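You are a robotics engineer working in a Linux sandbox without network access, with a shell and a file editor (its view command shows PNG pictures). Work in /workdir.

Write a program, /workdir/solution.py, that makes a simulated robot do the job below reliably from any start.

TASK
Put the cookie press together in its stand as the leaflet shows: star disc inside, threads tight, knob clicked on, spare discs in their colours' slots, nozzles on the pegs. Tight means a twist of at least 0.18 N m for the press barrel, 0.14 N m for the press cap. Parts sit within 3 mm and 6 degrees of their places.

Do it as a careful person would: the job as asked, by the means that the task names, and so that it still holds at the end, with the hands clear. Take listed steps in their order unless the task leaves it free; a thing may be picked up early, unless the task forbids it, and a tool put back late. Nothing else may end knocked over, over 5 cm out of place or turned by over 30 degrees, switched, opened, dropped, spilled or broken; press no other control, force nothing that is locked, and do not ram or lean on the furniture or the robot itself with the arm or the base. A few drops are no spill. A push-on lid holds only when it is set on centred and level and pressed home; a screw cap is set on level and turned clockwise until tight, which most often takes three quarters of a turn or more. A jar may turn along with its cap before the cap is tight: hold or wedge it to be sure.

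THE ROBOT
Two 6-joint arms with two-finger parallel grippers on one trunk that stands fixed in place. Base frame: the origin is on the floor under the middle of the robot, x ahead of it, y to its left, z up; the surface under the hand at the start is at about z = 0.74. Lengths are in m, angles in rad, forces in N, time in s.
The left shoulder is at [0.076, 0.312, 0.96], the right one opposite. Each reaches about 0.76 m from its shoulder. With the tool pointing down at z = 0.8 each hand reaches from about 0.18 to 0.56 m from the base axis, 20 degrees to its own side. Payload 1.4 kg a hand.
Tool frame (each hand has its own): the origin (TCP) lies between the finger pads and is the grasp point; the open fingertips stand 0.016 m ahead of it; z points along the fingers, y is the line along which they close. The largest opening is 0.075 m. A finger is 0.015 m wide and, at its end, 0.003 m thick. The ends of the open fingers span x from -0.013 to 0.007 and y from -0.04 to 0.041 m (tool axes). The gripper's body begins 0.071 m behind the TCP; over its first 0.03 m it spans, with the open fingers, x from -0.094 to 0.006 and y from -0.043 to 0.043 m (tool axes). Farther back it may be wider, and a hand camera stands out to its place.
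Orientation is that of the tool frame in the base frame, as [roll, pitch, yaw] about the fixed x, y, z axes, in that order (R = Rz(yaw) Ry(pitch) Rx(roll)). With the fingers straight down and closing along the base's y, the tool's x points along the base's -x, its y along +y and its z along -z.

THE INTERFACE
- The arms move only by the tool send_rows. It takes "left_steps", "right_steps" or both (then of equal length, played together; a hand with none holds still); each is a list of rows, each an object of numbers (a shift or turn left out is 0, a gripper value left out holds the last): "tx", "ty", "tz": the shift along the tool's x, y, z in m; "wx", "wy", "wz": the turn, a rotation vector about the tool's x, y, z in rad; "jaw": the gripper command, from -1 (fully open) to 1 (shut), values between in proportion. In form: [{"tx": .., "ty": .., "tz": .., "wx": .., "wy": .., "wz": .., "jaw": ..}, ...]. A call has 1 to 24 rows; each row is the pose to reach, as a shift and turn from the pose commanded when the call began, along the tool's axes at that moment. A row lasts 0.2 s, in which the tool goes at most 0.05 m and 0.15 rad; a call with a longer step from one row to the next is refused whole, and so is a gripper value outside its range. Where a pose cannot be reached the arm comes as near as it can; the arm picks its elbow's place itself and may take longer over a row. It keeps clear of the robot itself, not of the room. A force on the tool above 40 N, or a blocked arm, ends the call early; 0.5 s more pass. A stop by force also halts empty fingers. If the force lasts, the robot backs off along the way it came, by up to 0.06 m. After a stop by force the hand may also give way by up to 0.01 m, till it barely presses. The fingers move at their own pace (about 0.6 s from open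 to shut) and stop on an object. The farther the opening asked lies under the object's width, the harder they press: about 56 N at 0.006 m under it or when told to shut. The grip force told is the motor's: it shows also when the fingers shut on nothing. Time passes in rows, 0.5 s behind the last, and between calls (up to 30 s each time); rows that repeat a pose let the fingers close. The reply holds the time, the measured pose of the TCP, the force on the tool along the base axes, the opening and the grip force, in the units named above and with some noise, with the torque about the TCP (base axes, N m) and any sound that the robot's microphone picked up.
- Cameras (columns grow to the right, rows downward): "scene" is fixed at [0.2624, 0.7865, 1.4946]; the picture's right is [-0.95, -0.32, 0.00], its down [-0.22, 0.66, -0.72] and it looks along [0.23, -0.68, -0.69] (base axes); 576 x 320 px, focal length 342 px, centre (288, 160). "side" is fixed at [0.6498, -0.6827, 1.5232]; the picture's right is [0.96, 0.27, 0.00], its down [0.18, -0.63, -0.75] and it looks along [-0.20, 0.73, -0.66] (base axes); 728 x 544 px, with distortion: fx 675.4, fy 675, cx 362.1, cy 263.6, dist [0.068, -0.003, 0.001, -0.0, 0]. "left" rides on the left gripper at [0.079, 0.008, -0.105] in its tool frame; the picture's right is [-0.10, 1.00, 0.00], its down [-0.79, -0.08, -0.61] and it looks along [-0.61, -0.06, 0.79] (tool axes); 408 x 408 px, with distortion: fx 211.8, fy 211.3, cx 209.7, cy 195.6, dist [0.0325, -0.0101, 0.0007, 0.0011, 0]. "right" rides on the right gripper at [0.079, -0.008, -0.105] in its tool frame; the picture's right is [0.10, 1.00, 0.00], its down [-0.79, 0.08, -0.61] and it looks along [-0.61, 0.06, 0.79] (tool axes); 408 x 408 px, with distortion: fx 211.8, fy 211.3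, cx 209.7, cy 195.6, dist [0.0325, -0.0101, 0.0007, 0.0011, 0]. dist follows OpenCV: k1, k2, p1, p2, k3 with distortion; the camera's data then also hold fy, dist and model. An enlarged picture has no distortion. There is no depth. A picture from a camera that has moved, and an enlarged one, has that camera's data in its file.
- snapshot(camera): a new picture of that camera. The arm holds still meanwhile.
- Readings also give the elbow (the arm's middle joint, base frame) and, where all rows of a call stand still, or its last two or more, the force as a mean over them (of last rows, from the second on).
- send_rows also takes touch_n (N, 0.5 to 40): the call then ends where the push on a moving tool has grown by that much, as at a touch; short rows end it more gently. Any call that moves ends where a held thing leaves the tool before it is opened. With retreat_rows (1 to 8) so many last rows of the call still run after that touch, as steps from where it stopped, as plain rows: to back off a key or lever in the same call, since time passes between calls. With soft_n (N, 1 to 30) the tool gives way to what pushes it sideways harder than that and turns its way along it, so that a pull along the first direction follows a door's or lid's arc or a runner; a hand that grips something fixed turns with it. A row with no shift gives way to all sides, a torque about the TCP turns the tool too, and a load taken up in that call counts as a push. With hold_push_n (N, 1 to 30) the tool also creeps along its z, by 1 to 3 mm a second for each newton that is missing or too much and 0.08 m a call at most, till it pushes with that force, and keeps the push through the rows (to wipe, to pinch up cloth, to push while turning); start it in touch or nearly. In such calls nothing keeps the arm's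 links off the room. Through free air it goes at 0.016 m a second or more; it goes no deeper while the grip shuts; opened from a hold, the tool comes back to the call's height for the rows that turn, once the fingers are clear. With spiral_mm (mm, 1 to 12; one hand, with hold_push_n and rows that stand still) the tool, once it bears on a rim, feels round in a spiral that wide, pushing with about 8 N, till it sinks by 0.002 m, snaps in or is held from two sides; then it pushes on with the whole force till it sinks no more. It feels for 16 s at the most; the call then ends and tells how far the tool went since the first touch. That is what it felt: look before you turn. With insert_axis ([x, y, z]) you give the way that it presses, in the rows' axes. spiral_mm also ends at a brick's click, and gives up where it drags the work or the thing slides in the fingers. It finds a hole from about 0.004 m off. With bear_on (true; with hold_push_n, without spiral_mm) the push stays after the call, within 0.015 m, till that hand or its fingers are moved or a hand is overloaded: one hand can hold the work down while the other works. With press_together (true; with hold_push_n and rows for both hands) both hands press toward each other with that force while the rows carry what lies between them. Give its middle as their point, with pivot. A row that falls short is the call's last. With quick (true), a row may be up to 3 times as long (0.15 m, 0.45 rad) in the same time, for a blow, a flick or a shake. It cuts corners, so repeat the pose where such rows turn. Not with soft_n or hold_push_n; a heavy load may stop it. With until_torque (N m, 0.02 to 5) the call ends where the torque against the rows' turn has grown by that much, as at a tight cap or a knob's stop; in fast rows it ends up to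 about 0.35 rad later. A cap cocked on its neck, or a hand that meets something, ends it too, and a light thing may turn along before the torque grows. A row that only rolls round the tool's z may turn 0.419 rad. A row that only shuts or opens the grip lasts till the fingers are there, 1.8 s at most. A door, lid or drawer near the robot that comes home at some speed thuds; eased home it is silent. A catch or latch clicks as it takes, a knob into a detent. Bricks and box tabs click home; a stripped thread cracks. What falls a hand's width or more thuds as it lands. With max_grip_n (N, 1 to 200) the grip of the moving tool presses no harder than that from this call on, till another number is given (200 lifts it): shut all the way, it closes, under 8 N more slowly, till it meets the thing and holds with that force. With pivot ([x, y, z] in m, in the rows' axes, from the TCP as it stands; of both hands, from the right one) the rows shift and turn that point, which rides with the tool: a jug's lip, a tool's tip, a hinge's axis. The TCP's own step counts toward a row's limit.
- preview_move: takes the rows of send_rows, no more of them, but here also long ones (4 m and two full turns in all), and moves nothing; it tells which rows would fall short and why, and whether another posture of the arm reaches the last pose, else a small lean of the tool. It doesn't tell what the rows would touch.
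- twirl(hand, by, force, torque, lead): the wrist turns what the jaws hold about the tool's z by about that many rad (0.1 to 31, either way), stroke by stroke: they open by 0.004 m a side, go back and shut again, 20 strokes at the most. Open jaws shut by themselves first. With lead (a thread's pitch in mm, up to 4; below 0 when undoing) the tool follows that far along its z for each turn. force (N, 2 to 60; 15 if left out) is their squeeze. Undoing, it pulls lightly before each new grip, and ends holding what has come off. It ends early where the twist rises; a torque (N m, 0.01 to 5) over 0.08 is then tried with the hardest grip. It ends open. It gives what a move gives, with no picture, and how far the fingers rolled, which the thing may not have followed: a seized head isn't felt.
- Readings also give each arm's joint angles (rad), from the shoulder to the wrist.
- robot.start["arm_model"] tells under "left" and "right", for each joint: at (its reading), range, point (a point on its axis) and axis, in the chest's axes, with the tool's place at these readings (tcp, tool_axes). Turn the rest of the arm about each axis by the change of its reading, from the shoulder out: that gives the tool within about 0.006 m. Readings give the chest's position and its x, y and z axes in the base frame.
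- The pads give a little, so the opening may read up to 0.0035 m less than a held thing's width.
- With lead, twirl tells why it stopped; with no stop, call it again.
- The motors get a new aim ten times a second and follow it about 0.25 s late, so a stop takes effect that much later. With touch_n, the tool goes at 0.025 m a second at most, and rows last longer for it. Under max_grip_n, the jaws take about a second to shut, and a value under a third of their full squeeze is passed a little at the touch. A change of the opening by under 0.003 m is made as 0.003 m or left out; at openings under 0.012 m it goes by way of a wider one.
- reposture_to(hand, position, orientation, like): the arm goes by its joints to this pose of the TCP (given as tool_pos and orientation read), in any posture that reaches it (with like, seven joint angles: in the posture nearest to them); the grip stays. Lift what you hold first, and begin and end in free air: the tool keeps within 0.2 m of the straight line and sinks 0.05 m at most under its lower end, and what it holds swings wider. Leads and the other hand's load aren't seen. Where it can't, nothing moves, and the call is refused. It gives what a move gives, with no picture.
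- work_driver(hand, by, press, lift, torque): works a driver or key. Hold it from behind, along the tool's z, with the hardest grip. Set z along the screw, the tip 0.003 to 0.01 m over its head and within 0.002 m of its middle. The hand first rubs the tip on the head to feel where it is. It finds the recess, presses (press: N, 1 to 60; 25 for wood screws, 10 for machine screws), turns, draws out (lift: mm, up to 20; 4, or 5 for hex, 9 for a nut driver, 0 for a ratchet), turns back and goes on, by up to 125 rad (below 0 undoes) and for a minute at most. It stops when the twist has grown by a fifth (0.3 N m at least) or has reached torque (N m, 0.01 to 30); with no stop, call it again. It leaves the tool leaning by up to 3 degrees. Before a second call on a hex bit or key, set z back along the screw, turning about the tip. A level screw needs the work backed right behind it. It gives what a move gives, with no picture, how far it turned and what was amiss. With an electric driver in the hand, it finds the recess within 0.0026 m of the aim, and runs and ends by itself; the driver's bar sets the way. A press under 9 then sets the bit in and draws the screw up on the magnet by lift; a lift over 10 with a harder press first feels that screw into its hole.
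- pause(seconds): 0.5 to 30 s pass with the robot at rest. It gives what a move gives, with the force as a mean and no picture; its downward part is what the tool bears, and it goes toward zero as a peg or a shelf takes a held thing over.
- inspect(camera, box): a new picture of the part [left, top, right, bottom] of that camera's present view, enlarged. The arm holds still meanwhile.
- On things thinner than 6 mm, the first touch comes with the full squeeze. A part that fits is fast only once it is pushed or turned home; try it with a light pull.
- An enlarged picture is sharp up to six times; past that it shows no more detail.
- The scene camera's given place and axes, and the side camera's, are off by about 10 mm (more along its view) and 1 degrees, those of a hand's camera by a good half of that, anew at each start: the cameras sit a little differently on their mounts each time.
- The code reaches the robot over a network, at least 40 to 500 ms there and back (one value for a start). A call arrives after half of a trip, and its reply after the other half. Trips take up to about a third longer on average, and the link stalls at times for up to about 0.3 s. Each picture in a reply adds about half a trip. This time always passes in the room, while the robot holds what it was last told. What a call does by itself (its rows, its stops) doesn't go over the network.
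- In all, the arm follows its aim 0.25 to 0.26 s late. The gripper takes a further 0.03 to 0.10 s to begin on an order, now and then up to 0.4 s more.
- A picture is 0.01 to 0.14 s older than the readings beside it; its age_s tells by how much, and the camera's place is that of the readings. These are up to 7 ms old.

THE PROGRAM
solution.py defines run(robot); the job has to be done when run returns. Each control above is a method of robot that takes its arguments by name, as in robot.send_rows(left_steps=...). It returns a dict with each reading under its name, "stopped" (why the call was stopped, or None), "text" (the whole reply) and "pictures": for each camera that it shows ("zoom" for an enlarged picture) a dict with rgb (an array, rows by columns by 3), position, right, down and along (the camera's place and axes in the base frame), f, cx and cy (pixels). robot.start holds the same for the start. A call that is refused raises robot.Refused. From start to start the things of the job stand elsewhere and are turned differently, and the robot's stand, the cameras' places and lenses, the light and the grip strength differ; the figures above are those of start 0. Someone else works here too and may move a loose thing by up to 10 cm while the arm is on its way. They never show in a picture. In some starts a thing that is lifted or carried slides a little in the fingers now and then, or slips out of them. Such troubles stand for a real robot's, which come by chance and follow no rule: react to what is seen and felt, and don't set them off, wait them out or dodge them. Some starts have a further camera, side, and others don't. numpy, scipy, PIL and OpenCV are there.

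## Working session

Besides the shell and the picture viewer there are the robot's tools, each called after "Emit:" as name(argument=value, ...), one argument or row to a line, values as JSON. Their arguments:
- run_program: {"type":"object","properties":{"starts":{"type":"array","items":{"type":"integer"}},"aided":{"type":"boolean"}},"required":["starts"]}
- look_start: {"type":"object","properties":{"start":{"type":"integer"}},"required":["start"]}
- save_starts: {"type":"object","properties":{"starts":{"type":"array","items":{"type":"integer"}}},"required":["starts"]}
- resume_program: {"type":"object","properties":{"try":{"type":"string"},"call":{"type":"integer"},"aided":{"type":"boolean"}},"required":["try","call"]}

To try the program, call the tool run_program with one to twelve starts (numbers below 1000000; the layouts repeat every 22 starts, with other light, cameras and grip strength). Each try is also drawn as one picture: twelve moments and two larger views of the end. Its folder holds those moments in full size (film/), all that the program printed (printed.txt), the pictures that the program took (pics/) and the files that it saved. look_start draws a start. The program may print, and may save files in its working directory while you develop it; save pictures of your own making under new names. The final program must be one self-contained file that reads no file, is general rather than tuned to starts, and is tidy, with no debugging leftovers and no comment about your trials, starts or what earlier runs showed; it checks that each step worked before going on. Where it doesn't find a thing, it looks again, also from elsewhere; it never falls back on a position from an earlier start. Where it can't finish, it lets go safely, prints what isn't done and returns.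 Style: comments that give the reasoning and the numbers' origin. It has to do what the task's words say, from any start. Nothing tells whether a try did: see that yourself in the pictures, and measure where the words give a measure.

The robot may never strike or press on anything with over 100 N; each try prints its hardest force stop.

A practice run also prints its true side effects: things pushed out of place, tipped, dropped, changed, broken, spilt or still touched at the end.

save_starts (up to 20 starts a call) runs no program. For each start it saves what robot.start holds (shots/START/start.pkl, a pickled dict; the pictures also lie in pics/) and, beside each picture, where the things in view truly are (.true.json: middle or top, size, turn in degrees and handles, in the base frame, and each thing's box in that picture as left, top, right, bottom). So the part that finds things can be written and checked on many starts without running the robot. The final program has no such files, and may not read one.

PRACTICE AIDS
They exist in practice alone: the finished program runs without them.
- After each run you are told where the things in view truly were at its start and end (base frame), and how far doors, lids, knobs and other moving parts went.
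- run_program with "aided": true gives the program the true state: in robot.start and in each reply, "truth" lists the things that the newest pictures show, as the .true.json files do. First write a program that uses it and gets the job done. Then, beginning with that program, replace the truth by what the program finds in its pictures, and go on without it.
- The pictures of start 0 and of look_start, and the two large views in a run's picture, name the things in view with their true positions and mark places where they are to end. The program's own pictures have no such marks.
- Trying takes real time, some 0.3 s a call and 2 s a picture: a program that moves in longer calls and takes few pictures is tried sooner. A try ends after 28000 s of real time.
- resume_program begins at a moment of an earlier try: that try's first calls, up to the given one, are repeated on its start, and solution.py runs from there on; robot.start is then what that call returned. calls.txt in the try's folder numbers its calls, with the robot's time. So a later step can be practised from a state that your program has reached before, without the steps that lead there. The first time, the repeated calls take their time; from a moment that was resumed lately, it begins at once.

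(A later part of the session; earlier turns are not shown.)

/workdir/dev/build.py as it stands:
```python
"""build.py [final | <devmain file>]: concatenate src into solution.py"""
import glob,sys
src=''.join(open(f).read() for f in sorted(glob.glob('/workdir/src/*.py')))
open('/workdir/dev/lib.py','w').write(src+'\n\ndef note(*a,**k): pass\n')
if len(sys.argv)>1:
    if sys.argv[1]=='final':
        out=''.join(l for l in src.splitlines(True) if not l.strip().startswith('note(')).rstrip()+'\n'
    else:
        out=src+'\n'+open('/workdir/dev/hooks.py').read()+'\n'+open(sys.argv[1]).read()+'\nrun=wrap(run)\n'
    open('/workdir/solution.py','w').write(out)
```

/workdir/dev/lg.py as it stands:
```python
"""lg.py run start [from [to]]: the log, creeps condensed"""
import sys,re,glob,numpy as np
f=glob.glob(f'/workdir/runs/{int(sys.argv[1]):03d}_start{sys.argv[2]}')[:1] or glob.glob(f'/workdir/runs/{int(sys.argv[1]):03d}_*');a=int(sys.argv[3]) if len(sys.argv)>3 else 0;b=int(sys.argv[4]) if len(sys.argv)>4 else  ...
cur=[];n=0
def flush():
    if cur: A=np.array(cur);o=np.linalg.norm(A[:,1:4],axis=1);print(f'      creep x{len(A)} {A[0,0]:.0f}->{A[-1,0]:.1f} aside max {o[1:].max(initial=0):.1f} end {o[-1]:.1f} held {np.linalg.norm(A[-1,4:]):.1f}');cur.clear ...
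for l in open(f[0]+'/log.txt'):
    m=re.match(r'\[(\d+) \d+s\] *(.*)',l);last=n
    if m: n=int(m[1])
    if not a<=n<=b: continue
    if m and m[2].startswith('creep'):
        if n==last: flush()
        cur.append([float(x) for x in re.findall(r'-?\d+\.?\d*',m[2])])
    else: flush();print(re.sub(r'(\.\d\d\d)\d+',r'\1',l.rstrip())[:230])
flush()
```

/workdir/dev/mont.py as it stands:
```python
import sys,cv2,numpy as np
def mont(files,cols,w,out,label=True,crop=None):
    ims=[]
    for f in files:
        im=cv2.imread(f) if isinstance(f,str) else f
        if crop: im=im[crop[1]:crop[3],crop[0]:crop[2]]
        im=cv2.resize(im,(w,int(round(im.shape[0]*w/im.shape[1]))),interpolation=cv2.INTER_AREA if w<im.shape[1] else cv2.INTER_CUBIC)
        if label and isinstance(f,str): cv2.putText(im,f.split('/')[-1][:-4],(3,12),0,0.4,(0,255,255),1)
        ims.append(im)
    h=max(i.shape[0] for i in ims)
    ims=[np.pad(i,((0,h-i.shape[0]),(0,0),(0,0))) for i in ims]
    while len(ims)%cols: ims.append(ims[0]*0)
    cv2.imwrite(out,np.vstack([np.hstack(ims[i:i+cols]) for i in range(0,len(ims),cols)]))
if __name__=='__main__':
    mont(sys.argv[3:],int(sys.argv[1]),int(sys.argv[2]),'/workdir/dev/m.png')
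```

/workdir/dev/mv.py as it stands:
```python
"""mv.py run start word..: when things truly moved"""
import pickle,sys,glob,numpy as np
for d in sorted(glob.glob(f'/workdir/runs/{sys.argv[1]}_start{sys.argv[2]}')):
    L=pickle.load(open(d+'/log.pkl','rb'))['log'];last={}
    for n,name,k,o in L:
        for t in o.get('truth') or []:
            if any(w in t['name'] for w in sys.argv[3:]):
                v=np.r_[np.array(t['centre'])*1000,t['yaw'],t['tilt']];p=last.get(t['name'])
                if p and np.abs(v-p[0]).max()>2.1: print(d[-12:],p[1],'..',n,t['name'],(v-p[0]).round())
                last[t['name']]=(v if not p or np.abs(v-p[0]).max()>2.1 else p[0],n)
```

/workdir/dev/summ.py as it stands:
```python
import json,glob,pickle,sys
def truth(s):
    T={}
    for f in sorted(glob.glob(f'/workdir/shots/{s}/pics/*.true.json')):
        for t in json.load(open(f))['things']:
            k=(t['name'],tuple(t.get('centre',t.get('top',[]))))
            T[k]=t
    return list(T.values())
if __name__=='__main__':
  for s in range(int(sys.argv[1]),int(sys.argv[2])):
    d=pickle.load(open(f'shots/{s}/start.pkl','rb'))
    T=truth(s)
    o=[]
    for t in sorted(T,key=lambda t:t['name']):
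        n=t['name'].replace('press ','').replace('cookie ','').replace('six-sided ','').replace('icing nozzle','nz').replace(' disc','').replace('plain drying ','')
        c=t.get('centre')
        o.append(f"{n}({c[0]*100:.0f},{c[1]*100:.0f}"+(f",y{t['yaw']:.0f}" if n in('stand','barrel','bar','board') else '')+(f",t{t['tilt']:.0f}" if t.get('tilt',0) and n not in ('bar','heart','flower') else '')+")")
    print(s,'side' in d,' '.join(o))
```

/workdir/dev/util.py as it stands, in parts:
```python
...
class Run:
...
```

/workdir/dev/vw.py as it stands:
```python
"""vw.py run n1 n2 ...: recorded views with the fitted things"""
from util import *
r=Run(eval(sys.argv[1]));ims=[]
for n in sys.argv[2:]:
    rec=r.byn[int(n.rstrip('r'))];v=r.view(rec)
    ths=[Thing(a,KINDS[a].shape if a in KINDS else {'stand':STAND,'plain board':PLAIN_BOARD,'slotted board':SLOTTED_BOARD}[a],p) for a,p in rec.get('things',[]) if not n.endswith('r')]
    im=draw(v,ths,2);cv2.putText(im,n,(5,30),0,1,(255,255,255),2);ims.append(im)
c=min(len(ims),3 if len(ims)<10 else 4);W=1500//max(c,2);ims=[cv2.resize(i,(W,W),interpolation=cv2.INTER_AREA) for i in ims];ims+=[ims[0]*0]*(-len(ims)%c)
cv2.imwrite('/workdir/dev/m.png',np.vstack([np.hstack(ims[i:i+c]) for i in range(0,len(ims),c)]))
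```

Emit:
run_program(
  starts=[125,126,127,128,129,130,131,123],
  aided=true,
)

```text
start 125: the program ran to its end; ended at 1286 s after 1256 calls; force stops 0; side effects: none; picture: runs/045_start125/film.png
truly, at the start (base frame, m): cookie press stand middle [0.45, 0.068, 0.756], turned 166.0 degrees; six-sided press ring middle [0.469, 0.327, 0.76], turned 158.0 degrees; star disc middle [0.46, -0.234, 0.761], turned 120.0 degrees; heart disc middle [0.509, -0.222, 0.773], turned 100.0 degrees; flower disc middle [0.588, -0.209, 0.773], turned 100.0 degrees; bar disc middle [0.549, -0.216, 0.773], turned 100.0 degrees; press plunger middle [0.596, -0.089, 0.806], turned 71.0 degrees; icing nozzle middle [0.423, 0.489, 0.771], turned 169.0 degrees; icing nozzle middle [0.503, 0.481, 0.771], turned 151.0 degrees; icing nozzle middle [0.551, 0.467, 0.771], turned 55.0 degrees; press barrel middle [0.611, 0.496, 0.773], turned -143.0 degrees; press cap middle [0.627, 0.375, 0.758], turned -104.0 degrees; press knob middle [0.421, -0.121, 0.763], turned 112.0 degrees; striped tea towel middle [0.57, -0.38, 0.763], its own corners [[0.57, -0.412, 0.741], [0.68, -0.32, 0.749], [0.567, -0.325, 0.779], [0.414, -0.469, 0.741]], 21% lying open; plain drying board middle [0.529, 0.419, 0.745], turned -87.0 degrees; slotted drying board middle [0.52, -0.165, 0.752], turned -80.0 degrees
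truly, at the end (base frame, m): cookie press stand middle [0.45, 0.068, 0.756], turned 166.0 degrees; six-sided press ring middle [0.45, 0.068, 0.768], turned 163.0 degrees; star disc middle [0.451, 0.067, 0.762], turned -39.0 degrees; heart disc middle [0.358, 0.057, 0.782], turned -13.0 degrees; flower disc middle [0.364, 0.089, 0.782], turned 167.0 degrees; bar disc middle [0.372, 0.122, 0.782], turned 167.0 degrees; press plunger middle [0.45, 0.068, 0.819], turned 89.0 degrees; icing nozzle middle [0.557, 0.065, 0.779], turned 100.0 degrees; icing nozzle middle [0.513, 0.077, 0.779], turned 112.0 degrees; icing nozzle middle [0.526, 0.022, 0.779], turned 5.0 degrees; press barrel middle [0.45, 0.068, 0.805], turned 62.0 degrees; press cap middle [0.45, 0.068, 0.844], turned -118.0 degrees; press knob middle [0.45, 0.068, 0.877], turned 123.0 degrees; plain drying board middle [0.529, 0.419, 0.745], turned -87.0 degrees; striped tea towel middle [0.57, -0.38, 0.763], its own corners [[0.57, -0.412, 0.741], [0.68, -0.32, 0.749], [0.567, -0.325, 0.779], [0.414, -0.469, 0.741]], 21% lying open
The cookie press is put together.

start 126: the program ran to its end; ended at 2263 s after 1822 calls; force stops 0; side effects: none; picture: runs/045_start126/film.png
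truly, at the start (base frame, m): cookie press stand middle [0.531, 0.03, 0.756], turned -2.0 degrees; six-sided press ring middle [0.458, 0.223, 0.76], turned -105.0 degrees; star disc middle [0.417, -0.306, 0.761], turned 96.0 degrees; heart disc middle [0.467, -0.314, 0.773], turned 76.0 degrees; flower disc middle [0.544, -0.333, 0.773], turned 76.0 degrees; bar disc middle [0.506, -0.324, 0.773], turned 76.0 degrees; press plunger middle [0.575, -0.197, 0.806], turned 122.0 degrees; icing nozzle middle [0.433, 0.385, 0.771], turned 60.0 degrees; icing nozzle middle [0.616, 0.21, 0.771], turned -147.0 degrees; icing nozzle middle [0.637, 0.273, 0.771], turned 97.0 degrees; press barrel middle [0.615, 0.388, 0.774], turned -155.0 degrees; press cap middle [0.549, 0.266, 0.758], turned 4.0 degrees; press knob middle [0.502, -0.248, 0.763], turned -52.0 degrees; plain drying board middle [0.543, 0.299, 0.745], turned -85.0 degrees; striped tea towel middle [0.57, -0.48, 0.763], its own corners [[0.57, -0.512, 0.741], [0.68, -0.42, 0.749], [0.567, -0.425, 0.779], [0.414, -0.569, 0.741]], 21% lying open; slotted drying board middle [0.499, -0.266, 0.752], turned -104.0 degrees
truly, at the end (base frame, m): cookie press stand middle [0.531, 0.03, 0.756], turned -2.0 degrees; six-sided press ring middle [0.531, 0.03, 0.768], turned -125.0 degrees; star disc middle [0.53, 0.029, 0.762], turned 66.0 degrees; heart disc middle [0.618, 0.061, 0.782], turned -2.0 degrees; flower disc middle [0.619, 0.028, 0.782], turned 178.0 degrees; bar disc middle [0.617, -0.005, 0.782], turned -1.0 degrees; press plunger middle [0.531, 0.03, 0.819], turned 131.0 degrees; icing nozzle middle [0.47, 0.008, 0.779], turned -123.0 degrees; icing nozzle middle [0.445, 0.058, 0.779], turned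 156.0 degrees; icing nozzle middle [0.424, 0.01, 0.779], turned 42.0 degrees; press barrel middle [0.531, 0.03, 0.805], turned 64.0 degrees; press cap middle [0.531, 0.03, 0.844], turned -18.0 degrees; press knob middle [0.531, 0.031, 0.877], turned -39.0 degrees; slotted drying board middle [0.496, -0.264, 0.752], turned -104.0 degrees; striped tea towel middle [0.57, -0.48, 0.763], its own corners [[0.57, -0.512, 0.741], [0.68, -0.42, 0.749], [0.567, -0.425, 0.779], [0.414, -0.569, 0.741]], 21% lying open; plain drying board middle [0.543, 0.299, 0.745], turned -85.0 degrees
Setback: the red disc does not sit right
Setback: the blue disc does not sit right
Setback: the fingers missed the first nozzle
Setback: the star disc is not over the ring
Setback: the left arm was stopped: stopped in row 6 (left hand): the held thing left the tool; the commanded pose is now the measured one
The cookie press is put together.

start 127: the program ran to its end; ended at 1939 s after 1356 calls; force stops 0; side effects: none; picture: runs/045_start127/film.png
truly, at the start (base frame, m): cookie press stand middle [0.519, 0.068, 0.756], turned -83.0 degrees; six-sided press ring middle [0.421, 0.307, 0.76], turned 129.0 degrees; star disc middle [0.448, -0.25, 0.761], turned 111.0 degrees; heart disc middle [0.498, -0.247, 0.773], turned 91.0 degrees; flower disc middle [0.578, -0.245, 0.773], turned 91.0 degrees; bar disc middle [0.538, -0.246, 0.773], turned 91.0 degrees; press plunger middle [0.606, -0.168, 0.806], turned 107.0 degrees; icing nozzle middle [0.435, 0.428, 0.771], turned 20.0 degrees; icing nozzle middle [0.541, 0.347, 0.771], turned 32.0 degrees; icing nozzle middle [0.62, 0.357, 0.771], turned -24.0 degrees; press barrel middle [0.553, 0.428, 0.774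], turned -54.0 degrees; press cap middle [0.581, 0.271, 0.758], turned 167.0 degrees; press knob middle [0.622, -0.257, 0.763], turned -59.0 degrees; striped tea towel middle [0.57, -0.43, 0.763], its own corners [[0.57, -0.462, 0.741], [0.68, -0.37, 0.749], [0.567, -0.375, 0.779], [0.414, -0.519, 0.741]], 21% lying open; plain drying board middle [0.52, 0.343, 0.745], turned -82.0 degrees; slotted drying board middle [0.517, -0.191, 0.752], turned -89.0 degrees
truly, at the end (base frame, m): cookie press stand middle [0.519, 0.068, 0.756], turned -83.0 degrees; six-sided press ring middle [0.519, 0.068, 0.768], turned 94.0 degrees; star disc middle [0.518, 0.067, 0.762], turned 173.0 degrees; heart disc middle [0.562, -0.017, 0.781], turned 96.0 degrees; flower disc middle [0.53, -0.019, 0.782], turned 96.0 degrees; bar disc middle [0.496, -0.023, 0.782], turned -83.0 degrees; press plunger middle [0.52, 0.068, 0.819], turned 127.0 degrees; icing nozzle middle [0.534, 0.156, 0.779], turned 13.0 degrees; icing nozzle middle [0.482, 0.169, 0.779], turned 19.0 degrees; icing nozzle middle [0.487, 0.125, 0.779], turned -13.0 degrees; press barrel middle [0.519, 0.068, 0.805], turned 81.0 degrees; press cap middle [0.519, 0.068, 0.844], turned -3.0 degrees; press knob middle [0.52, 0.068, 0.877], turned -18.0 degrees; plain drying board middle [0.52, 0.343, 0.745], turned -82.0 degrees; striped tea towel middle [0.57, -0.43, 0.763], its own corners [[0.57, -0.462, 0.741], [0.68, -0.37, 0.749], [0.567, -0.375, 0.779], [0.414, -0.519, 0.741]], 21% lying open; slotted drying board middle [0.517, -0.191, 0.752], turned -89.0 degrees
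The cookie press is put together.

start 128: the program ran to its end; ended at 2324 s after 1810 calls; force stops 0; side effects: none; picture: runs/045_start128/film.png
truly, at the start (base frame, m): cookie press stand middle [0.534, 0.159, 0.756], turned 104.0 degrees; six-sided press ring middle [0.435, 0.374, 0.76], turned 66.0 degrees; star disc middle [0.439, -0.18, 0.761], turned 105.0 degrees; heart disc middle [0.489, -0.181, 0.773], turned 85.0 degrees; flower disc middle [0.569, -0.188, 0.773], turned 85.0 degrees; bar disc middle [0.529, -0.184, 0.773], turned 85.0 degrees; press plunger middle [0.599, -0.104, 0.806], turned -110.0 degrees; icing nozzle middle [0.366, 0.522, 0.75], turned 100.0 degrees; icing nozzle middle [0.506, 0.352, 0.771], turned -127.0 degrees; icing nozzle middle [0.574, 0.343, 0.771], turned 74.0 degrees; press barrel middle [0.515, 0.451, 0.774], turned -121.0 degrees; press cap middle [0.62, 0.408, 0.758], turned -103.0 degrees; press knob middle [0.525, -0.082, 0.763], turned 41.0 degrees; striped tea towel middle [0.57, -0.33, 0.763], its own corners [[0.57, -0.362, 0.741], [0.68, -0.27, 0.749], [0.567, -0.275, 0.779], [0.414, -0.419, 0.741]], 21% lying open; plain drying board middle [0.525, 0.449, 0.745], turned -93.0 degrees
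truly, at the end (base frame, m): cookie press stand middle [0.533, 0.159, 0.756], turned 104.0 degrees; six-sided press ring middle [0.533, 0.159, 0.768], turned 41.0 degrees; star disc middle [0.534, 0.159, 0.762], turned 124.0 degrees; heart disc middle [0.479, 0.239, 0.782], turned 104.0 degrees; flower disc middle [0.511, 0.245, 0.781], turned -76.0 degrees; bar disc middle [0.544, 0.254, 0.781], turned 104.0 degrees; press plunger middle [0.534, 0.159, 0.819], turned -75.0 degrees; icing nozzle middle [0.53, 0.071, 0.779], turned 172.0 degrees; icing nozzle middle [0.582, 0.063, 0.779], turned -126.0 degrees; icing nozzle middle [0.57, 0.107, 0.779], turned 55.0 degrees; press barrel middle [0.533, 0.159, 0.805], turned -173.0 degrees; press cap middle [0.533, 0.159, 0.844], turned -99.0 degrees; press knob middle [0.534, 0.16, 0.877], turned 71.0 degrees; plain drying board middle [0.525, 0.449, 0.745], turned -93.0 degrees; striped tea towel middle [0.57, -0.33, 0.763], its own corners [[0.57, -0.362, 0.741], [0.68, -0.27, 0.749], [0.567, -0.275, 0.779], [0.414, -0.419, 0.741]], 21% lying open
Setback: the green disc does not sit right
The cookie press is put together.

start 129: the program ran to its end; ended at 1528 s after 1511 calls; force stops 0; side effects: none; picture: runs/045_start129/film.png
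truly, at the start (base frame, m): cookie press stand middle [0.448, 0.069, 0.756], turned -174.0 degrees; six-sided press ring middle [0.429, 0.266, 0.76], turned -78.0 degrees; star disc middle [0.463, -0.24, 0.761], turned 105.0 degrees; heart disc middle [0.513, -0.241, 0.773], turned 85.0 degrees; flower disc middle [0.593, -0.248, 0.773], turned 85.0 degrees; bar disc middle [0.553, -0.245, 0.773], turned 85.0 degrees; press plunger middle [0.441, -0.134, 0.806], turned -4.0 degrees; icing nozzle middle [0.499, 0.408, 0.771], turned -107.0 degrees; icing nozzle middle [0.627, 0.415, 0.771], turned -13.0 degrees; icing nozzle middle [0.58, 0.356, 0.771], turned 72.0 degrees; press barrel middle [0.615, 0.273, 0.774], turned 114.0 degrees; press cap middle [0.541, 0.297, 0.758], turned -91.0 degrees; press knob middle [0.544, -0.158, 0.763], turned -90.0 degrees; plain drying board middle [0.524, 0.34, 0.745], turned -90.0 degrees; striped tea towel middle [0.57, -0.43, 0.763], its own corners [[0.57, -0.462, 0.741], [0.68, -0.37, 0.749], [0.567, -0.375, 0.779], [0.414, -0.519, 0.741]], 21% lying open; slotted drying board middle [0.538, -0.188, 0.752], turned -95.0 degrees
truly, at the end (base frame, m): cookie press stand middle [0.448, 0.069, 0.756], turned -174.0 degrees; six-sided press ring middle [0.448, 0.069, 0.768], turned -117.0 degrees; star disc middle [0.448, 0.069, 0.762], turned -39.0 degrees; heart disc middle [0.365, 0.028, 0.782], turned 6.0 degrees; flower disc middle [0.359, 0.06, 0.782], turned -173.0 degrees; bar disc middle [0.357, 0.093, 0.782], turned -174.0 degrees; press plunger middle [0.448, 0.069, 0.819], turned 27.0 degrees; icing nozzle middle [0.534, 0.052, 0.779], turned 173.0 degrees; icing nozzle middle [0.504, 0.1, 0.779], turned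 -23.0 degrees; icing nozzle middle [0.549, 0.104, 0.779], turned 45.0 degrees; press barrel middle [0.448, 0.069, 0.805], turned -135.0 degrees; press cap middle [0.448, 0.069, 0.844], turned -121.0 degrees; press knob middle [0.448, 0.069, 0.877], turned -88.0 degrees; plain drying board middle [0.524, 0.34, 0.745], turned -90.0 degrees; striped tea towel middle [0.57, -0.43, 0.763], its own corners [[0.57, -0.462, 0.741], [0.68, -0.37, 0.749], [0.567, -0.375, 0.779], [0.414, -0.519, 0.741]], 21% lying open
Setback: the star disc is not over the ring
The cookie press is put together.

start 130: the program ran to its end; ended at 1500 s after 1437 calls; force stops 0; side effects: none; picture: runs/045_start130/film.png
truly, at the start (base frame, m): cookie press stand middle [0.492, 0.057, 0.756], turned -10.0 degrees; six-sided press ring middle [0.481, 0.297, 0.76], turned -96.0 degrees; star disc middle [0.495, -0.214, 0.761], turned 112.0 degrees; heart disc middle [0.545, -0.208, 0.773], turned 92.0 degrees; flower disc middle [0.625, -0.205, 0.773], turned 92.0 degrees; bar disc middle [0.585, -0.207, 0.773], turned 92.0 degrees; press plunger middle [0.588, -0.093, 0.806], turned -7.0 degrees; icing nozzle middle [0.438, 0.373, 0.771], turned 80.0 degrees; icing nozzle middle [0.464, 0.415, 0.771], turned 91.0 degrees; icing nozzle middle [0.532, 0.431, 0.771], turned -4.0 degrees; press barrel middle [0.627, 0.479, 0.774], turned -94.0 degrees; press cap middle [0.589, 0.397, 0.758], turned 90.0 degrees; press knob middle [0.467, -0.093, 0.763], turned 116.0 degrees; plain drying board middle [0.53, 0.394, 0.745], turned -89.0 degrees; striped tea towel middle [0.57, -0.38, 0.763], its own corners [[0.57, -0.412, 0.741], [0.68, -0.32, 0.749], [0.567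, -0.325, 0.779], [0.414, -0.469, 0.741]], 21% lying open
truly, at the end (base frame, m): cookie press stand middle [0.492, 0.057, 0.756], turned -10.0 degrees; six-sided press ring middle [0.492, 0.057, 0.768], turned 167.0 degrees; star disc middle [0.492, 0.057, 0.762], turned -83.0 degrees; heart disc middle [0.586, 0.074, 0.782], turned -10.0 degrees; flower disc middle [0.579, 0.043, 0.782], turned -9.0 degrees; bar disc middle [0.574, 0.01, 0.782], turned 171.0 degrees; press plunger middle [0.492, 0.058, 0.819], turned 6.0 degrees; icing nozzle middle [0.428, 0.044, 0.779], turned 34.0 degrees; icing nozzle middle [0.384, 0.052, 0.779], turned 43.0 degrees; icing nozzle middle [0.413, 0.097, 0.779], turned -50.0 degrees; press barrel middle [0.492, 0.057, 0.805], turned 133.0 degrees; press cap middle [0.492, 0.057, 0.844], turned 24.0 degrees; press knob middle [0.492, 0.058, 0.877], turned 140.0 degrees; plain drying board middle [0.53, 0.394, 0.745], turned -89.0 degrees; striped tea towel middle [0.57, -0.38, 0.763], its own corners [[0.57, -0.412, 0.741], [0.68, -0.32, 0.749], [0.567, -0.325, 0.779], [0.414, -0.469, 0.741]], 21% lying open
Setback: the second nozzle is not where it should be
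The cookie press is put together.

start 131: the program ran to its end; ended at 1670 s after 1356 calls; force stops 0; side effects: none; picture: runs/045_start131/film.png
truly, at the start (base frame, m): cookie press stand middle [0.473, -0.043, 0.756], turned 30.0 degrees; six-sided press ring middle [0.435, 0.187, 0.76], turned -3.0 degrees; star disc middle [0.415, -0.371, 0.761], turned 115.0 degrees; heart disc middle [0.465, -0.363, 0.773], turned 95.0 degrees; flower disc middle [0.544, -0.356, 0.773], turned 95.0 degrees; bar disc middle [0.505, -0.359, 0.773], turned 95.0 degrees; press plunger middle [0.559, -0.199, 0.806], turned -19.0 degrees; icing nozzle middle [0.519, 0.333, 0.771], turned 140.0 degrees; icing nozzle middle [0.554, 0.236, 0.771], turned 30.0 degrees; icing nozzle middle [0.421, 0.304, 0.771], turned 62.0 degrees; press barrel middle [0.615, 0.287, 0.774], turned 167.0 degrees; press cap middle [0.631, 0.158, 0.756], turned -162.0 degrees; press knob middle [0.47, -0.29, 0.763], turned -43.0 degrees; slotted drying board middle [0.48, -0.306, 0.752], turned -85.0 degrees; plain drying board middle [0.523, 0.237, 0.745], turned -87.0 degrees
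truly, at the end (base frame, m): cookie press stand middle [0.473, -0.043, 0.756], turned 30.0 degrees; six-sided press ring middle [0.473, -0.043, 0.768], turned -34.0 degrees; star disc middle [0.472, -0.043, 0.762], turned -13.0 degrees; heart disc middle [0.532, 0.03, 0.782], turned -150.0 degrees; flower disc middle [0.548, 0.0, 0.782], turned 30.0 degrees; bar disc middle [0.564, -0.028, 0.782], turned -150.0 degrees; press plunger middle [0.472, -0.043, 0.819], turned -9.0 degrees; icing nozzle middle [0.432, -0.092, 0.779], turned 112.0 degrees; icing nozzle middle [0.386, -0.062, 0.779], turned -6.0 degrees; icing nozzle middle [0.393, -0.115, 0.779], turned 56.0 degrees; press barrel middle [0.473, -0.043, 0.805], turned 142.0 degrees; press cap middle [0.473, -0.043, 0.844], turned 178.0 degrees; press knob middle [0.472, -0.043, 0.877], turned -28.0 degrees; slotted drying board middle [0.478, -0.306, 0.752], turned -85.0 degrees; striped tea towel middle [0.57, -0.53, 0.763], its own corners [[0.57, -0.562, 0.741], [0.68, -0.47, 0.749], [0.567, -0.475, 0.779], [0.414, -0.619, 0.741]], 21% lying open; plain drying board middle [0.523, 0.237, 0.745], turned -87.0 degrees
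The cookie press is put together.

start 123: the program ran to its end; ended at 1462 s after 1390 calls; force stops 0; side effects: none; picture: runs/045_start123/film.png
truly, at the start (base frame, m): cookie press stand middle [0.56, 0.117, 0.756], turned -120.0 degrees; six-sided press ring middle [0.529, 0.397, 0.76], turned -33.0 degrees; star disc middle [0.463, -0.225, 0.761], turned 113.0 degrees; heart disc middle [0.513, -0.22, 0.773], turned 93.0 degrees; flower disc middle [0.593, -0.216, 0.773], turned 93.0 degrees; bar disc middle [0.553, -0.218, 0.773], turned 93.0 degrees; press plunger middle [0.328, -0.102, 0.753], turned 133.0 degrees; icing nozzle middle [0.573, 0.302, 0.771], turned 115.0 degrees; icing nozzle middle [0.599, 0.547, 0.75], turned 43.0 degrees; icing nozzle middle [0.436, 0.484, 0.771], turned 77.0 degrees; press barrel middle [0.515, 0.51, 0.772], turned 95.0 degrees; press cap middle [0.638, 0.403, 0.757], turned 130.0 degrees; press knob middle [0.619, -0.122, 0.763], turned 6.0 degrees; plain drying board middle [0.528, 0.395, 0.745], turned -90.0 degrees; striped tea towel middle [0.57, -0.38, 0.763], its own corners [[0.57, -0.412, 0.741], [0.68, -0.32, 0.749], [0.567, -0.325, 0.779], [0.414, -0.469, 0.741]], 21% lying open; slotted drying board middle [0.531, -0.164, 0.752], turned -87.0 degrees
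truly, at the end (base frame, m): cookie press stand middle [0.56, 0.117, 0.756], turned -120.0 degrees; six-sided press ring middle [0.56, 0.117, 0.768], turned -3.0 degrees; star disc middle [0.56, 0.116, 0.762], turned 117.0 degrees; heart disc middle [0.543, 0.024, 0.782], turned -120.0 degrees; flower disc middle [0.516, 0.041, 0.781], turned 60.0 degrees; bar disc middle [0.486, 0.057, 0.782], turned -120.0 degrees; press plunger middle [0.56, 0.118, 0.819], turned 38.0 degrees; icing nozzle middle [0.569, 0.18, 0.779], turned 98.0 degrees; icing nozzle middle [0.625, 0.178, 0.779], turned -49.0 degrees; icing nozzle middle [0.591, 0.22, 0.779], turned 61.0 degrees; press barrel middle [0.56, 0.117, 0.805], turned -148.0 degrees; press cap middle [0.56, 0.117, 0.844], turned 123.0 degrees; press knob middle [0.56, 0.118, 0.877], turned 79.0 degrees; plain drying board middle [0.528, 0.395, 0.745], turned -90.0 degrees; striped tea towel middle [0.57, -0.38, 0.763], its own corners [[0.57, -0.412, 0.741], [0.68, -0.32, 0.749], [0.567, -0.325, 0.779], [0.414, -0.469, 0.741]], 21% lying open
Setback: the ring is not where it should be
The cookie press is put together.
```

```bash
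cd /workdir && ls runs/045_start126 && python3 dev/ev.py 45 && grep -h "spot knob 2\|INSERTED knob" runs/045_start12[5-8]/log.txt | cut -c1-150
```

```text
calls.txt
film
film.png
log.pkl
log.txt
pics
printed.txt
solution.py
== 045_start123 1390 calls real 2646 in calls 2131 cpu 261 MB 567
   ring: p0.2 L58/22 !is not where it[537] @575 c0.85(484,330,759;10.0) p0.2 L58/22
== 045_start125 1256 calls real 2286 in calls 1926 cpu 153 MB 547
== 045_start126 1822 calls real 3973 in calls 3153 cpu 559 MB 599
   red disc: p0.4 R2/180 !does not sit right[172] @211 c0.79(617,55,780;-1.2) p0.3 L2/180
   blue disc: p0.3 R2/180 !does not sit right[389] @429 c0.76(617,22,780;-1.2) p0.4 L2/180
   first nozzle: p0.1 L25/15 !fingers missed[587] @626 c0.78(368,420,749;-2.7) p1.5 L25/-120 R25/30
   star disc: p1.5 R47/22 !is not over ring[944] @985 c0.92(416,-307,762;10.0) p2.2 
   cap: p0.2 L58/30 !SLIP[1413] @1452 c0.60(551,266,759;10.0) p0.2 L58/30
== 045_start127 1356 calls real 3147 in calls 2764 cpu 158 MB 560
== 045_start128 1810 calls real 3624 in calls 3190 cpu 192 MB 600
   green disc: p1.7 R47/-82 L2/180 !does not sit right[456] @496 c0.70(546,256,780;0.9) p0.1 L2/180 @701 c0.70(546,256,780;0.9) p0.5 L2/180
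== 045_start129 1511 calls real 2719 in calls 2316 cpu 171 MB 564
   star disc: p0.7 R47/-7 !is not over ring[701] @742 c0.94(455,-241,760;10.0) p1.9 L47/-7
== 045_start130 1437 calls real 2587 in calls 2136 cpu 226 MB 568
   second nozzle: p0.0 L25/15 !is not where it[416] @455 c0.74(521,356,771;10.0) p0.1 L25/15
== 045_start131 1356 calls real 2839 in calls 2452 cpu 157 MB 566
[1173 1228s] spot knob 2 0.8711 83 [ 0.2 0.1 -0.1 0.3 -0.7 -0. ]
[1181 1233s] spot knob 2 0.8758 84 [-0.1 -0. 0. -0.4 0.5 -0. ]
[1204 1252s] spot knob 2 0.9165 106 [-0.9 0.9 0.3 -0.2 -0.7 0. ]
[1204 1252s] INSERTED knob [ 0. 0.1 -0.1 -0.1 -1.1 0. ] knob [0.45, 0.068, 0.877] y123 t0 | stand [0.45, 0.068, 0.756] y166 t0
[1736 2184s] spot knob 2 0.8201 84 [-0.8 -0.8 0.3 -0.4 0.5 0. ]
[1744 2193s] spot knob 2 0.8085 87 [ 0.2 0.2 -0.1 -0. -0.2 -0. ]
[1750 2197s] spot knob 2 0.8062 87 [-0.1 0. 0. 0.1 0.1 -0. ]
[1772 2222s] spot knob 2 0.8428 111 [-0.6 0.1 0.1 -0.7 -0. -0. ]
[1772 2222s] INSERTED knob [ 0.8 0.8 -0. -0.4 -0.5 -0. ] knob [0.531, 0.031, 0.877] y-39 t1 | stand [0.531, 0.03, 0.756] y-2 t0
[1270 1842s] spot knob 2 0.8518 90 [-0.3 -0.3 -0. -0.2 0.5 0. ]
[1281 1855s] spot knob 2 0.8439 88 [-0.2 -0.2 0.1 0. 0. 0. ]
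[1305 1886s] spot knob 2 0.8831 112 [-1. -0.9 -1.8 -0.6 -0. -0. ]
[1305 1886s] INSERTED knob [ 1. 0.9 -0. -0.2 -0.5 0. ] knob [0.52, 0.068, 0.877] y-18 t1 | stand [0.519, 0.068, 0.756] y-83 t0
[1726 2235s] spot knob 2 0.8554 89 [-0.2 0.1 0. 0.3 0.3 0. ]
[1734 2243s] spot knob 2 0.8754 89 [ 0.2 -0. -0.1 -0.1 -0.2 -0. ]
[1758 2270s] spot knob 2 0.9312 110 [-0.3 1.2 -0.1 0.2 0.4 0. ]
[1758 2270s] INSERTED knob [ 0.9 0.3 -0. 0.2 -0.2 0. ] knob [0.534, 0.16, 0.877] y71 t0 | stand [0.533, 0.159, 0.756] y104 t0
```

View /workdir/runs/045_start126/film.png

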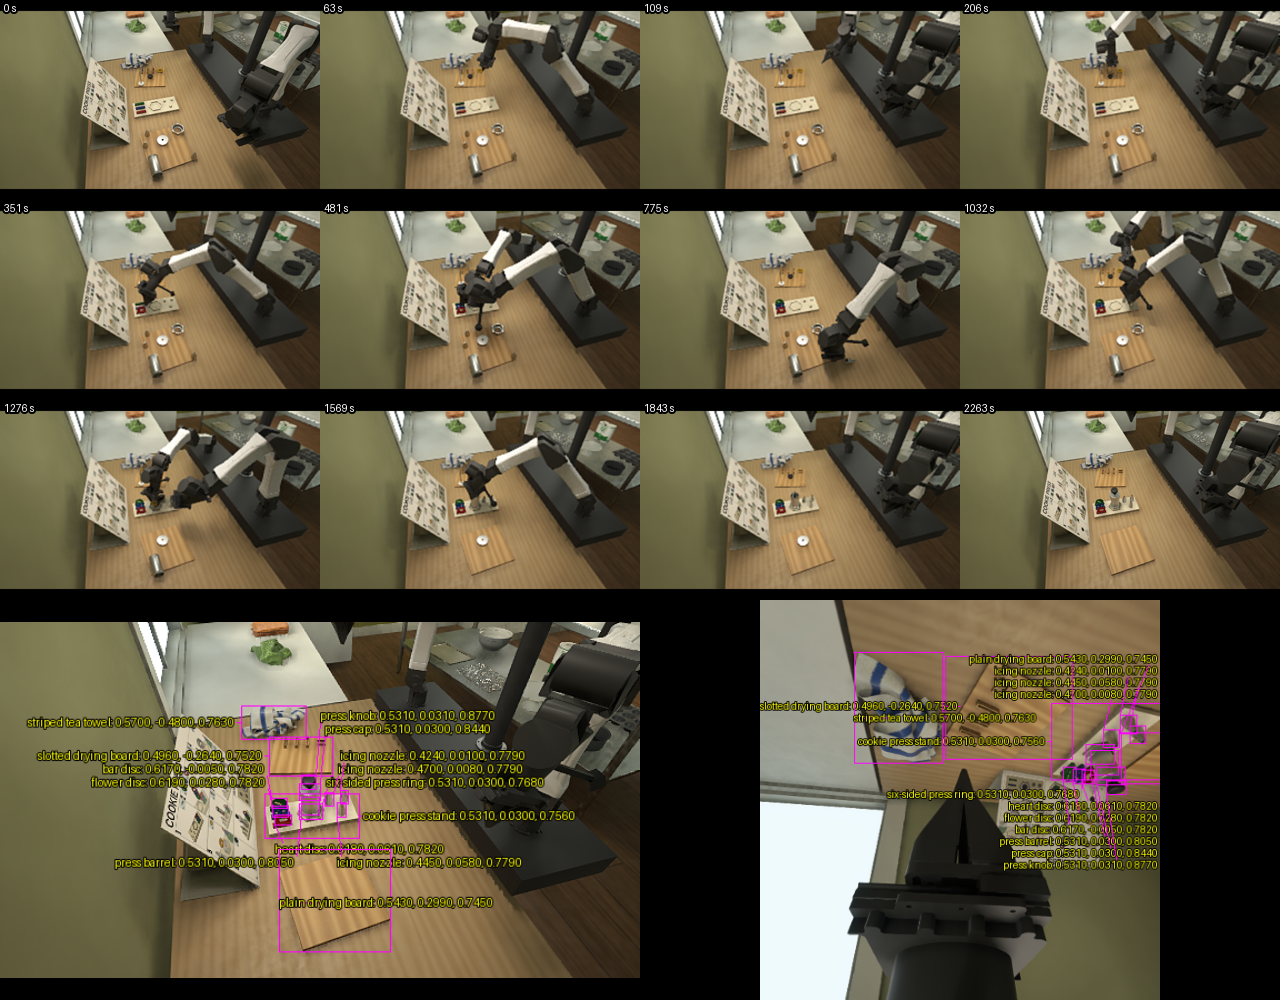

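```bash
cd /workdir
python3 dev/lg.py 45 126 566 588 | cut -c1-170; cd dev; OPENBLAS_NUM_THREADS=1 python3 mv.py 45 126 nozzle | head -20; cd ..; grep "askew" runs/045_start126/log.txt | awk -F'[[ ]' '$2>860 && $2<1040' | cut -c1-140; grep "askew" runs/045_start129/log.txt | awk -F'[[ ]' '$2>620 && $2<820' | cut -c1-140
```

```text
[567 740s] spot green disc 2 0.855 95 [-0.5 0.2 -0.6 -0.1 0. 0.2]
[567 740s] SPARE green disc [-0.4 0.2 -0.6 -0.1 0. 0.2]
[568 749s] CHECKPOINT first nozzle
[568 749s] plan first nozzle 0.083 L25/15 (0.47,0.00,t0)
[571 757s] spot first nozzle 1 0.759 44 [ 1.9 0.9 -0.8 -0.6 0.2 -0.1]
      creep x6 16->-0.1 aside max 3.2 end 0.3 held 0.0
[577 763s] spot first nozzle 1 0.737 45 [ 0.4 -0.4 0.5 -0. 0.1 -0. ]
      creep x8 25->0.9 aside max 3.3 end 1.3 held 0.0
[586 774s] gripped 0.0 0.025 6.0
[587 775s] SETBACK first nozzle the fingers missed the first nozzle [<FrameSummary file solution.py, line 2323 in bring>, <FrameSummary file solution.py, line 1965 in tak
[892 1156s] askew [ 2.7 -1.5 -18.2 -0.1 -0.4 -0. ] [-0.2 0.6 -0. ] star disc [0.528, 0.032, 0.803] y59 t1
[906 1170s] askew [-1. 1.4 -3.9 -0.6 0.7 -0. ] [-0.2 0.6 -0. ] star disc [0.531, 0.029, 0.789] y59 t1
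[910 1172s] askew [-1.2 1.3 -3.7 -1. 1.1 -0. ] [-0.2 0.6 -0. ] star disc [0.531, 0.029, 0.789] y59 t1
[923 1183s] askew [-1.2 1.3 -3.6 -0.8 1.8 0. ] [-0.2 0.6 -0. ] star disc [0.531, 0.029, 0.789] y59 t2
[935 1193s] askew [-1. 1.3 -3.4 -0.5 2.2 0. ] [-0.2 0.6 -0. ] star disc [0.531, 0.03, 0.788] y58 t3
[939 1196s] askew [-1. 1.3 -3.4 -0.5 2.2 0. ] [-0.2 0.6 -0. ] star disc [0.531, 0.03, 0.788] y58 t3
[943 1198s] askew [-1.1 1.3 -3.4 -0.5 2.2 0. ] [-0.2 0.6 -0. ] star disc [0.531, 0.03, 0.788] y58 t3
[995 1263s] askew [ -0.2 5. -15.2 0.4 -0. 0. ] [0.1 1. 0. ] star disc [0.531, 0.026, 0.8] y78 t1
[1008 1276s] askew [-0.8 -0.8 -3.1 -0.1 0.5 0. ] [0.1 1. 0. ] star disc [0.532, 0.032, 0.788] y78 t1
[1018 1284s] askew [-0.7 -0.8 -3.1 -0.4 1.2 0. ] [0.1 1. 0. ] star disc [0.531, 0.031, 0.788] y78 t2
[1028 1292s] askew [-0.1 -0.2 -3.2 -0.5 1.4 0. ] [0.1 1. 0. ] star disc [0.531, 0.031, 0.788] y78 t2
[630 666s] askew [-1.1 -1. -3.2 -0.2 0.5 0. ] [-0.7 0.1 -0. ] star disc [0.448, 0.07, 0.788] y-24 t1
[644 675s] askew [-0.7 -0.4 -3.2 -2.1 1.4 0. ] [-0.7 0.1 -0. ] star disc [0.448, 0.07, 0.788] y-24 t2
[658 686s] askew [-0.6 -0.6 -4.7 2.5 2.2 -0. ] [-0.7 0.1 -0. ] star disc [0.448, 0.07, 0.789] y-24 t1
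[671 695s] askew [ 0.9 -2.5 -3.3 -1.9 -0.8 0. ] [-0.7 0.1 -0. ] star disc [0.446, 0.072, 0.788] y-24 t2
[682 702s] askew [ 0.4 -2.3 -2.9 -2.1 -1.5 0. ] [-0.7 0.1 -0. ] star disc [0.447, 0.071, 0.788] y-24 t2
[694 709s] askew [-1.5 -0.6 -2.8 -2.6 -1.3 0. ] [-0.7 0.1 -0. ] star disc [0.448, 0.07, 0.788] y-23 t3
[778 810s] askew [ 0.1 0.6 -18.5 -0. -0.6 -0. ] [-0.4 -0.7 -0. ] star disc [0.447, 0.067, 0.804] y-35 t180
[784 814s] askew [ 0.3 -0. -2. 0.2 -1.1 -0. ] [-0.4 -0.7 -0. ] star disc [0.447, 0.068, 0.788] y-34 t179
```

```bash
cd /workdir && awk -F'[[ ]' '$2>=905 && $2<=943' runs/045_start126/log.txt | grep creep | cut -c1-80 | head -24; cd dev; OPENBLAS_NUM_THREADS=1 python3 - <<'E'
from util import *
r=Run((45,126))
for n,name,k,o in r.log:
    if 569<=n<=600 and o.get('truth'): print(n,[(t['centre'],t['tilt']) for t in o['truth'] if 'nozzle' in t['name'] and t['centre'][0]<.5])
    if 578<=n<=587: print(n,name,o.get('left_gripper_width'),o.get('left_gripper_force'),o.get('left_wrist_force'),o['text'].partition('heard')[2][:30])
E
OPENBLAS_NUM_THREADS=1 python3 vw.py "(45,126)" 571 577
```

```text
[906 1170s]   creep 0.9 [-1. 1.4 0. ] [0. 0. 0.]
[907 1172s]   creep 0.7 [-0.3 0.1 0. ] [0.1 0.1 0. ]
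[910 1172s]   creep 0.7 [-1.3 1.3 0. ] [-0.1 -0. -0.2]
[911 1174s]   creep 0.7 [-0.9 0.7 0. ] [0.6 0.5 0.2]
[912 1175s]   creep 0.9 [-1. 0.7 0. ] [0. 0. 0.]
[913 1176s]   creep 0.8 [-1.4 1.3 0. ] [0. 0. 0.]
[914 1177s]   creep 0.6 [-0.7 0.2 0. ] [0. 0. 0.]
[915 1178s]   creep 0.5 [-0.7 0.2 0. ] [0. 0. 0.]
[916 1179s]   creep 0.5 [-0.6 0.2 0. ] [0. 0. 0.]
[917 1180s]   creep 0.4 [-0.7 0.1 0. ] [0. 0. 0.]
[918 1181s]   creep 0.3 [-0.6 -0. 0. ] [0. 0. 0.]
[919 1182s]   creep 0.7 [-0.6 0.1 0. ] [0. 0. 0.]
[920 1183s]   creep 0.2 [-0.5 0.1 0. ] [0. 0. 0.]
[923 1183s]   creep 0.6 [-1.2 1.3 0. ] [-0. 0. -0.]
[924 1185s]   creep 0.4 [-1.1 1. 0. ] [-0.1 0.1 -0. ]
[925 1186s]   creep 0.5 [-1.1 1. 0. ] [-0. 0.1 -0. ]
[926 1187s]   creep 0.5 [-1. 0.9 0. ] [-0.2 0.5 -0.3]
[927 1188s]   creep 0.5 [-1. 0.9 0. ] [-0.6 0.1 -1.6]
[928 1189s]   creep 0.1 [-0.8 0.8 0. ] [-0.5 1.4 -0.3]
[929 1190s]   creep 0.4 [-1.5 1.6 0. ] [-0.8 1.2 -0.1]
[930 1191s]   creep 0.5 [-1.1 1.1 0. ] [-1.6 1. -0.9]
[931 1192s]   creep 0.5 [-1.3 1.3 0. ] [-1.7 1. -2.8]
[932 1193s]   creep 0.3 [-1.1 1.2 0. ] [-1.5 1.2 -4.4]
[935 1193s]   creep 0.4 [-1.1 1.3 0. ] [-1.2 1.5 -3.9]
569 [([0.433, 0.385, 0.771], 2)]
570 [([0.433, 0.385, 0.771], 2)]
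571 [([0.433, 0.385, 0.771], 2)]
572 [([0.433, 0.385, 0.771], 2)]
573 [([0.433, 0.385, 0.771], 2)]
574 [([0.433, 0.385, 0.771], 2)]
575 [([0.433, 0.385, 0.771], 2)]
576 [([0.433, 0.385, 0.771], 2)]
577 [([0.433, 0.385, 0.771], 2)]
578 [([0.433, 0.385, 0.771], 2)]
578 send_rows 0.036 0.0 [-0.3, 0.2, 1.5] 
579 [([0.433, 0.385, 0.771], 2)]
579 send_rows 0.036 0.0 [-1.9, -0.6, 0.5] 
580 [([0.433, 0.385, 0.771], 2)]
580 send_rows 0.036 0.0 [-1.8, -0.5, 1.5] 
581 [([0.433, 0.385, 0.771], 2)]
581 send_rows 0.036 0.0 [-3.1, -0.7, 1.8] 
582 [([0.433, 0.385, 0.771], 2)]
582 send_rows 0.036 0.0 [-2.2, -0.1, 0.5] 
583 [([0.433, 0.385, 0.771], 2)]
583 send_rows 0.036 0.2 [-2.3, 0.9, 0.9] 
584 [([0.433, 0.385, 0.771], 2)]
584 send_rows 0.036 0.0 [1.5, 0.4, 0.4] 
585 [([0.365, 0.421, 0.75], 106)]
585 send_rows 0.0 5.7 [0.0, -0.6, -0.1] 
586 [([0.365, 0.421, 0.75], 106)]
586 send_rows 0.0 6.0 [0.4, 0.8, 0.9] 
587 [([0.365, 0.421, 0.75], 106)]
587 send_rows 0.036 0.1 [-0.2, -0.1, -0.1] 
588 [([0.365, 0.421, 0.75], 106)]
589 [([0.365, 0.421, 0.75], 106)]
590 [([0.365, 0.421, 0.75], 106)]
591 [([0.365, 0.421, 0.75], 106)]
592 [([0.365, 0.421, 0.75], 106)]
593 [([0.365, 0.421, 0.75], 106)]
594 [([0.365, 0.421, 0.75], 106)]
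595 [([0.365, 0.421, 0.75], 106)]
596 [([0.365, 0.421, 0.75], 106)]
597 [([0.365, 0.421, 0.75], 106)]
598 [([0.365, 0.421, 0.75], 106)]
599 [([0.365, 0.421, 0.75], 106)]
600 [([0.365, 0.421, 0.75], 106)]
```

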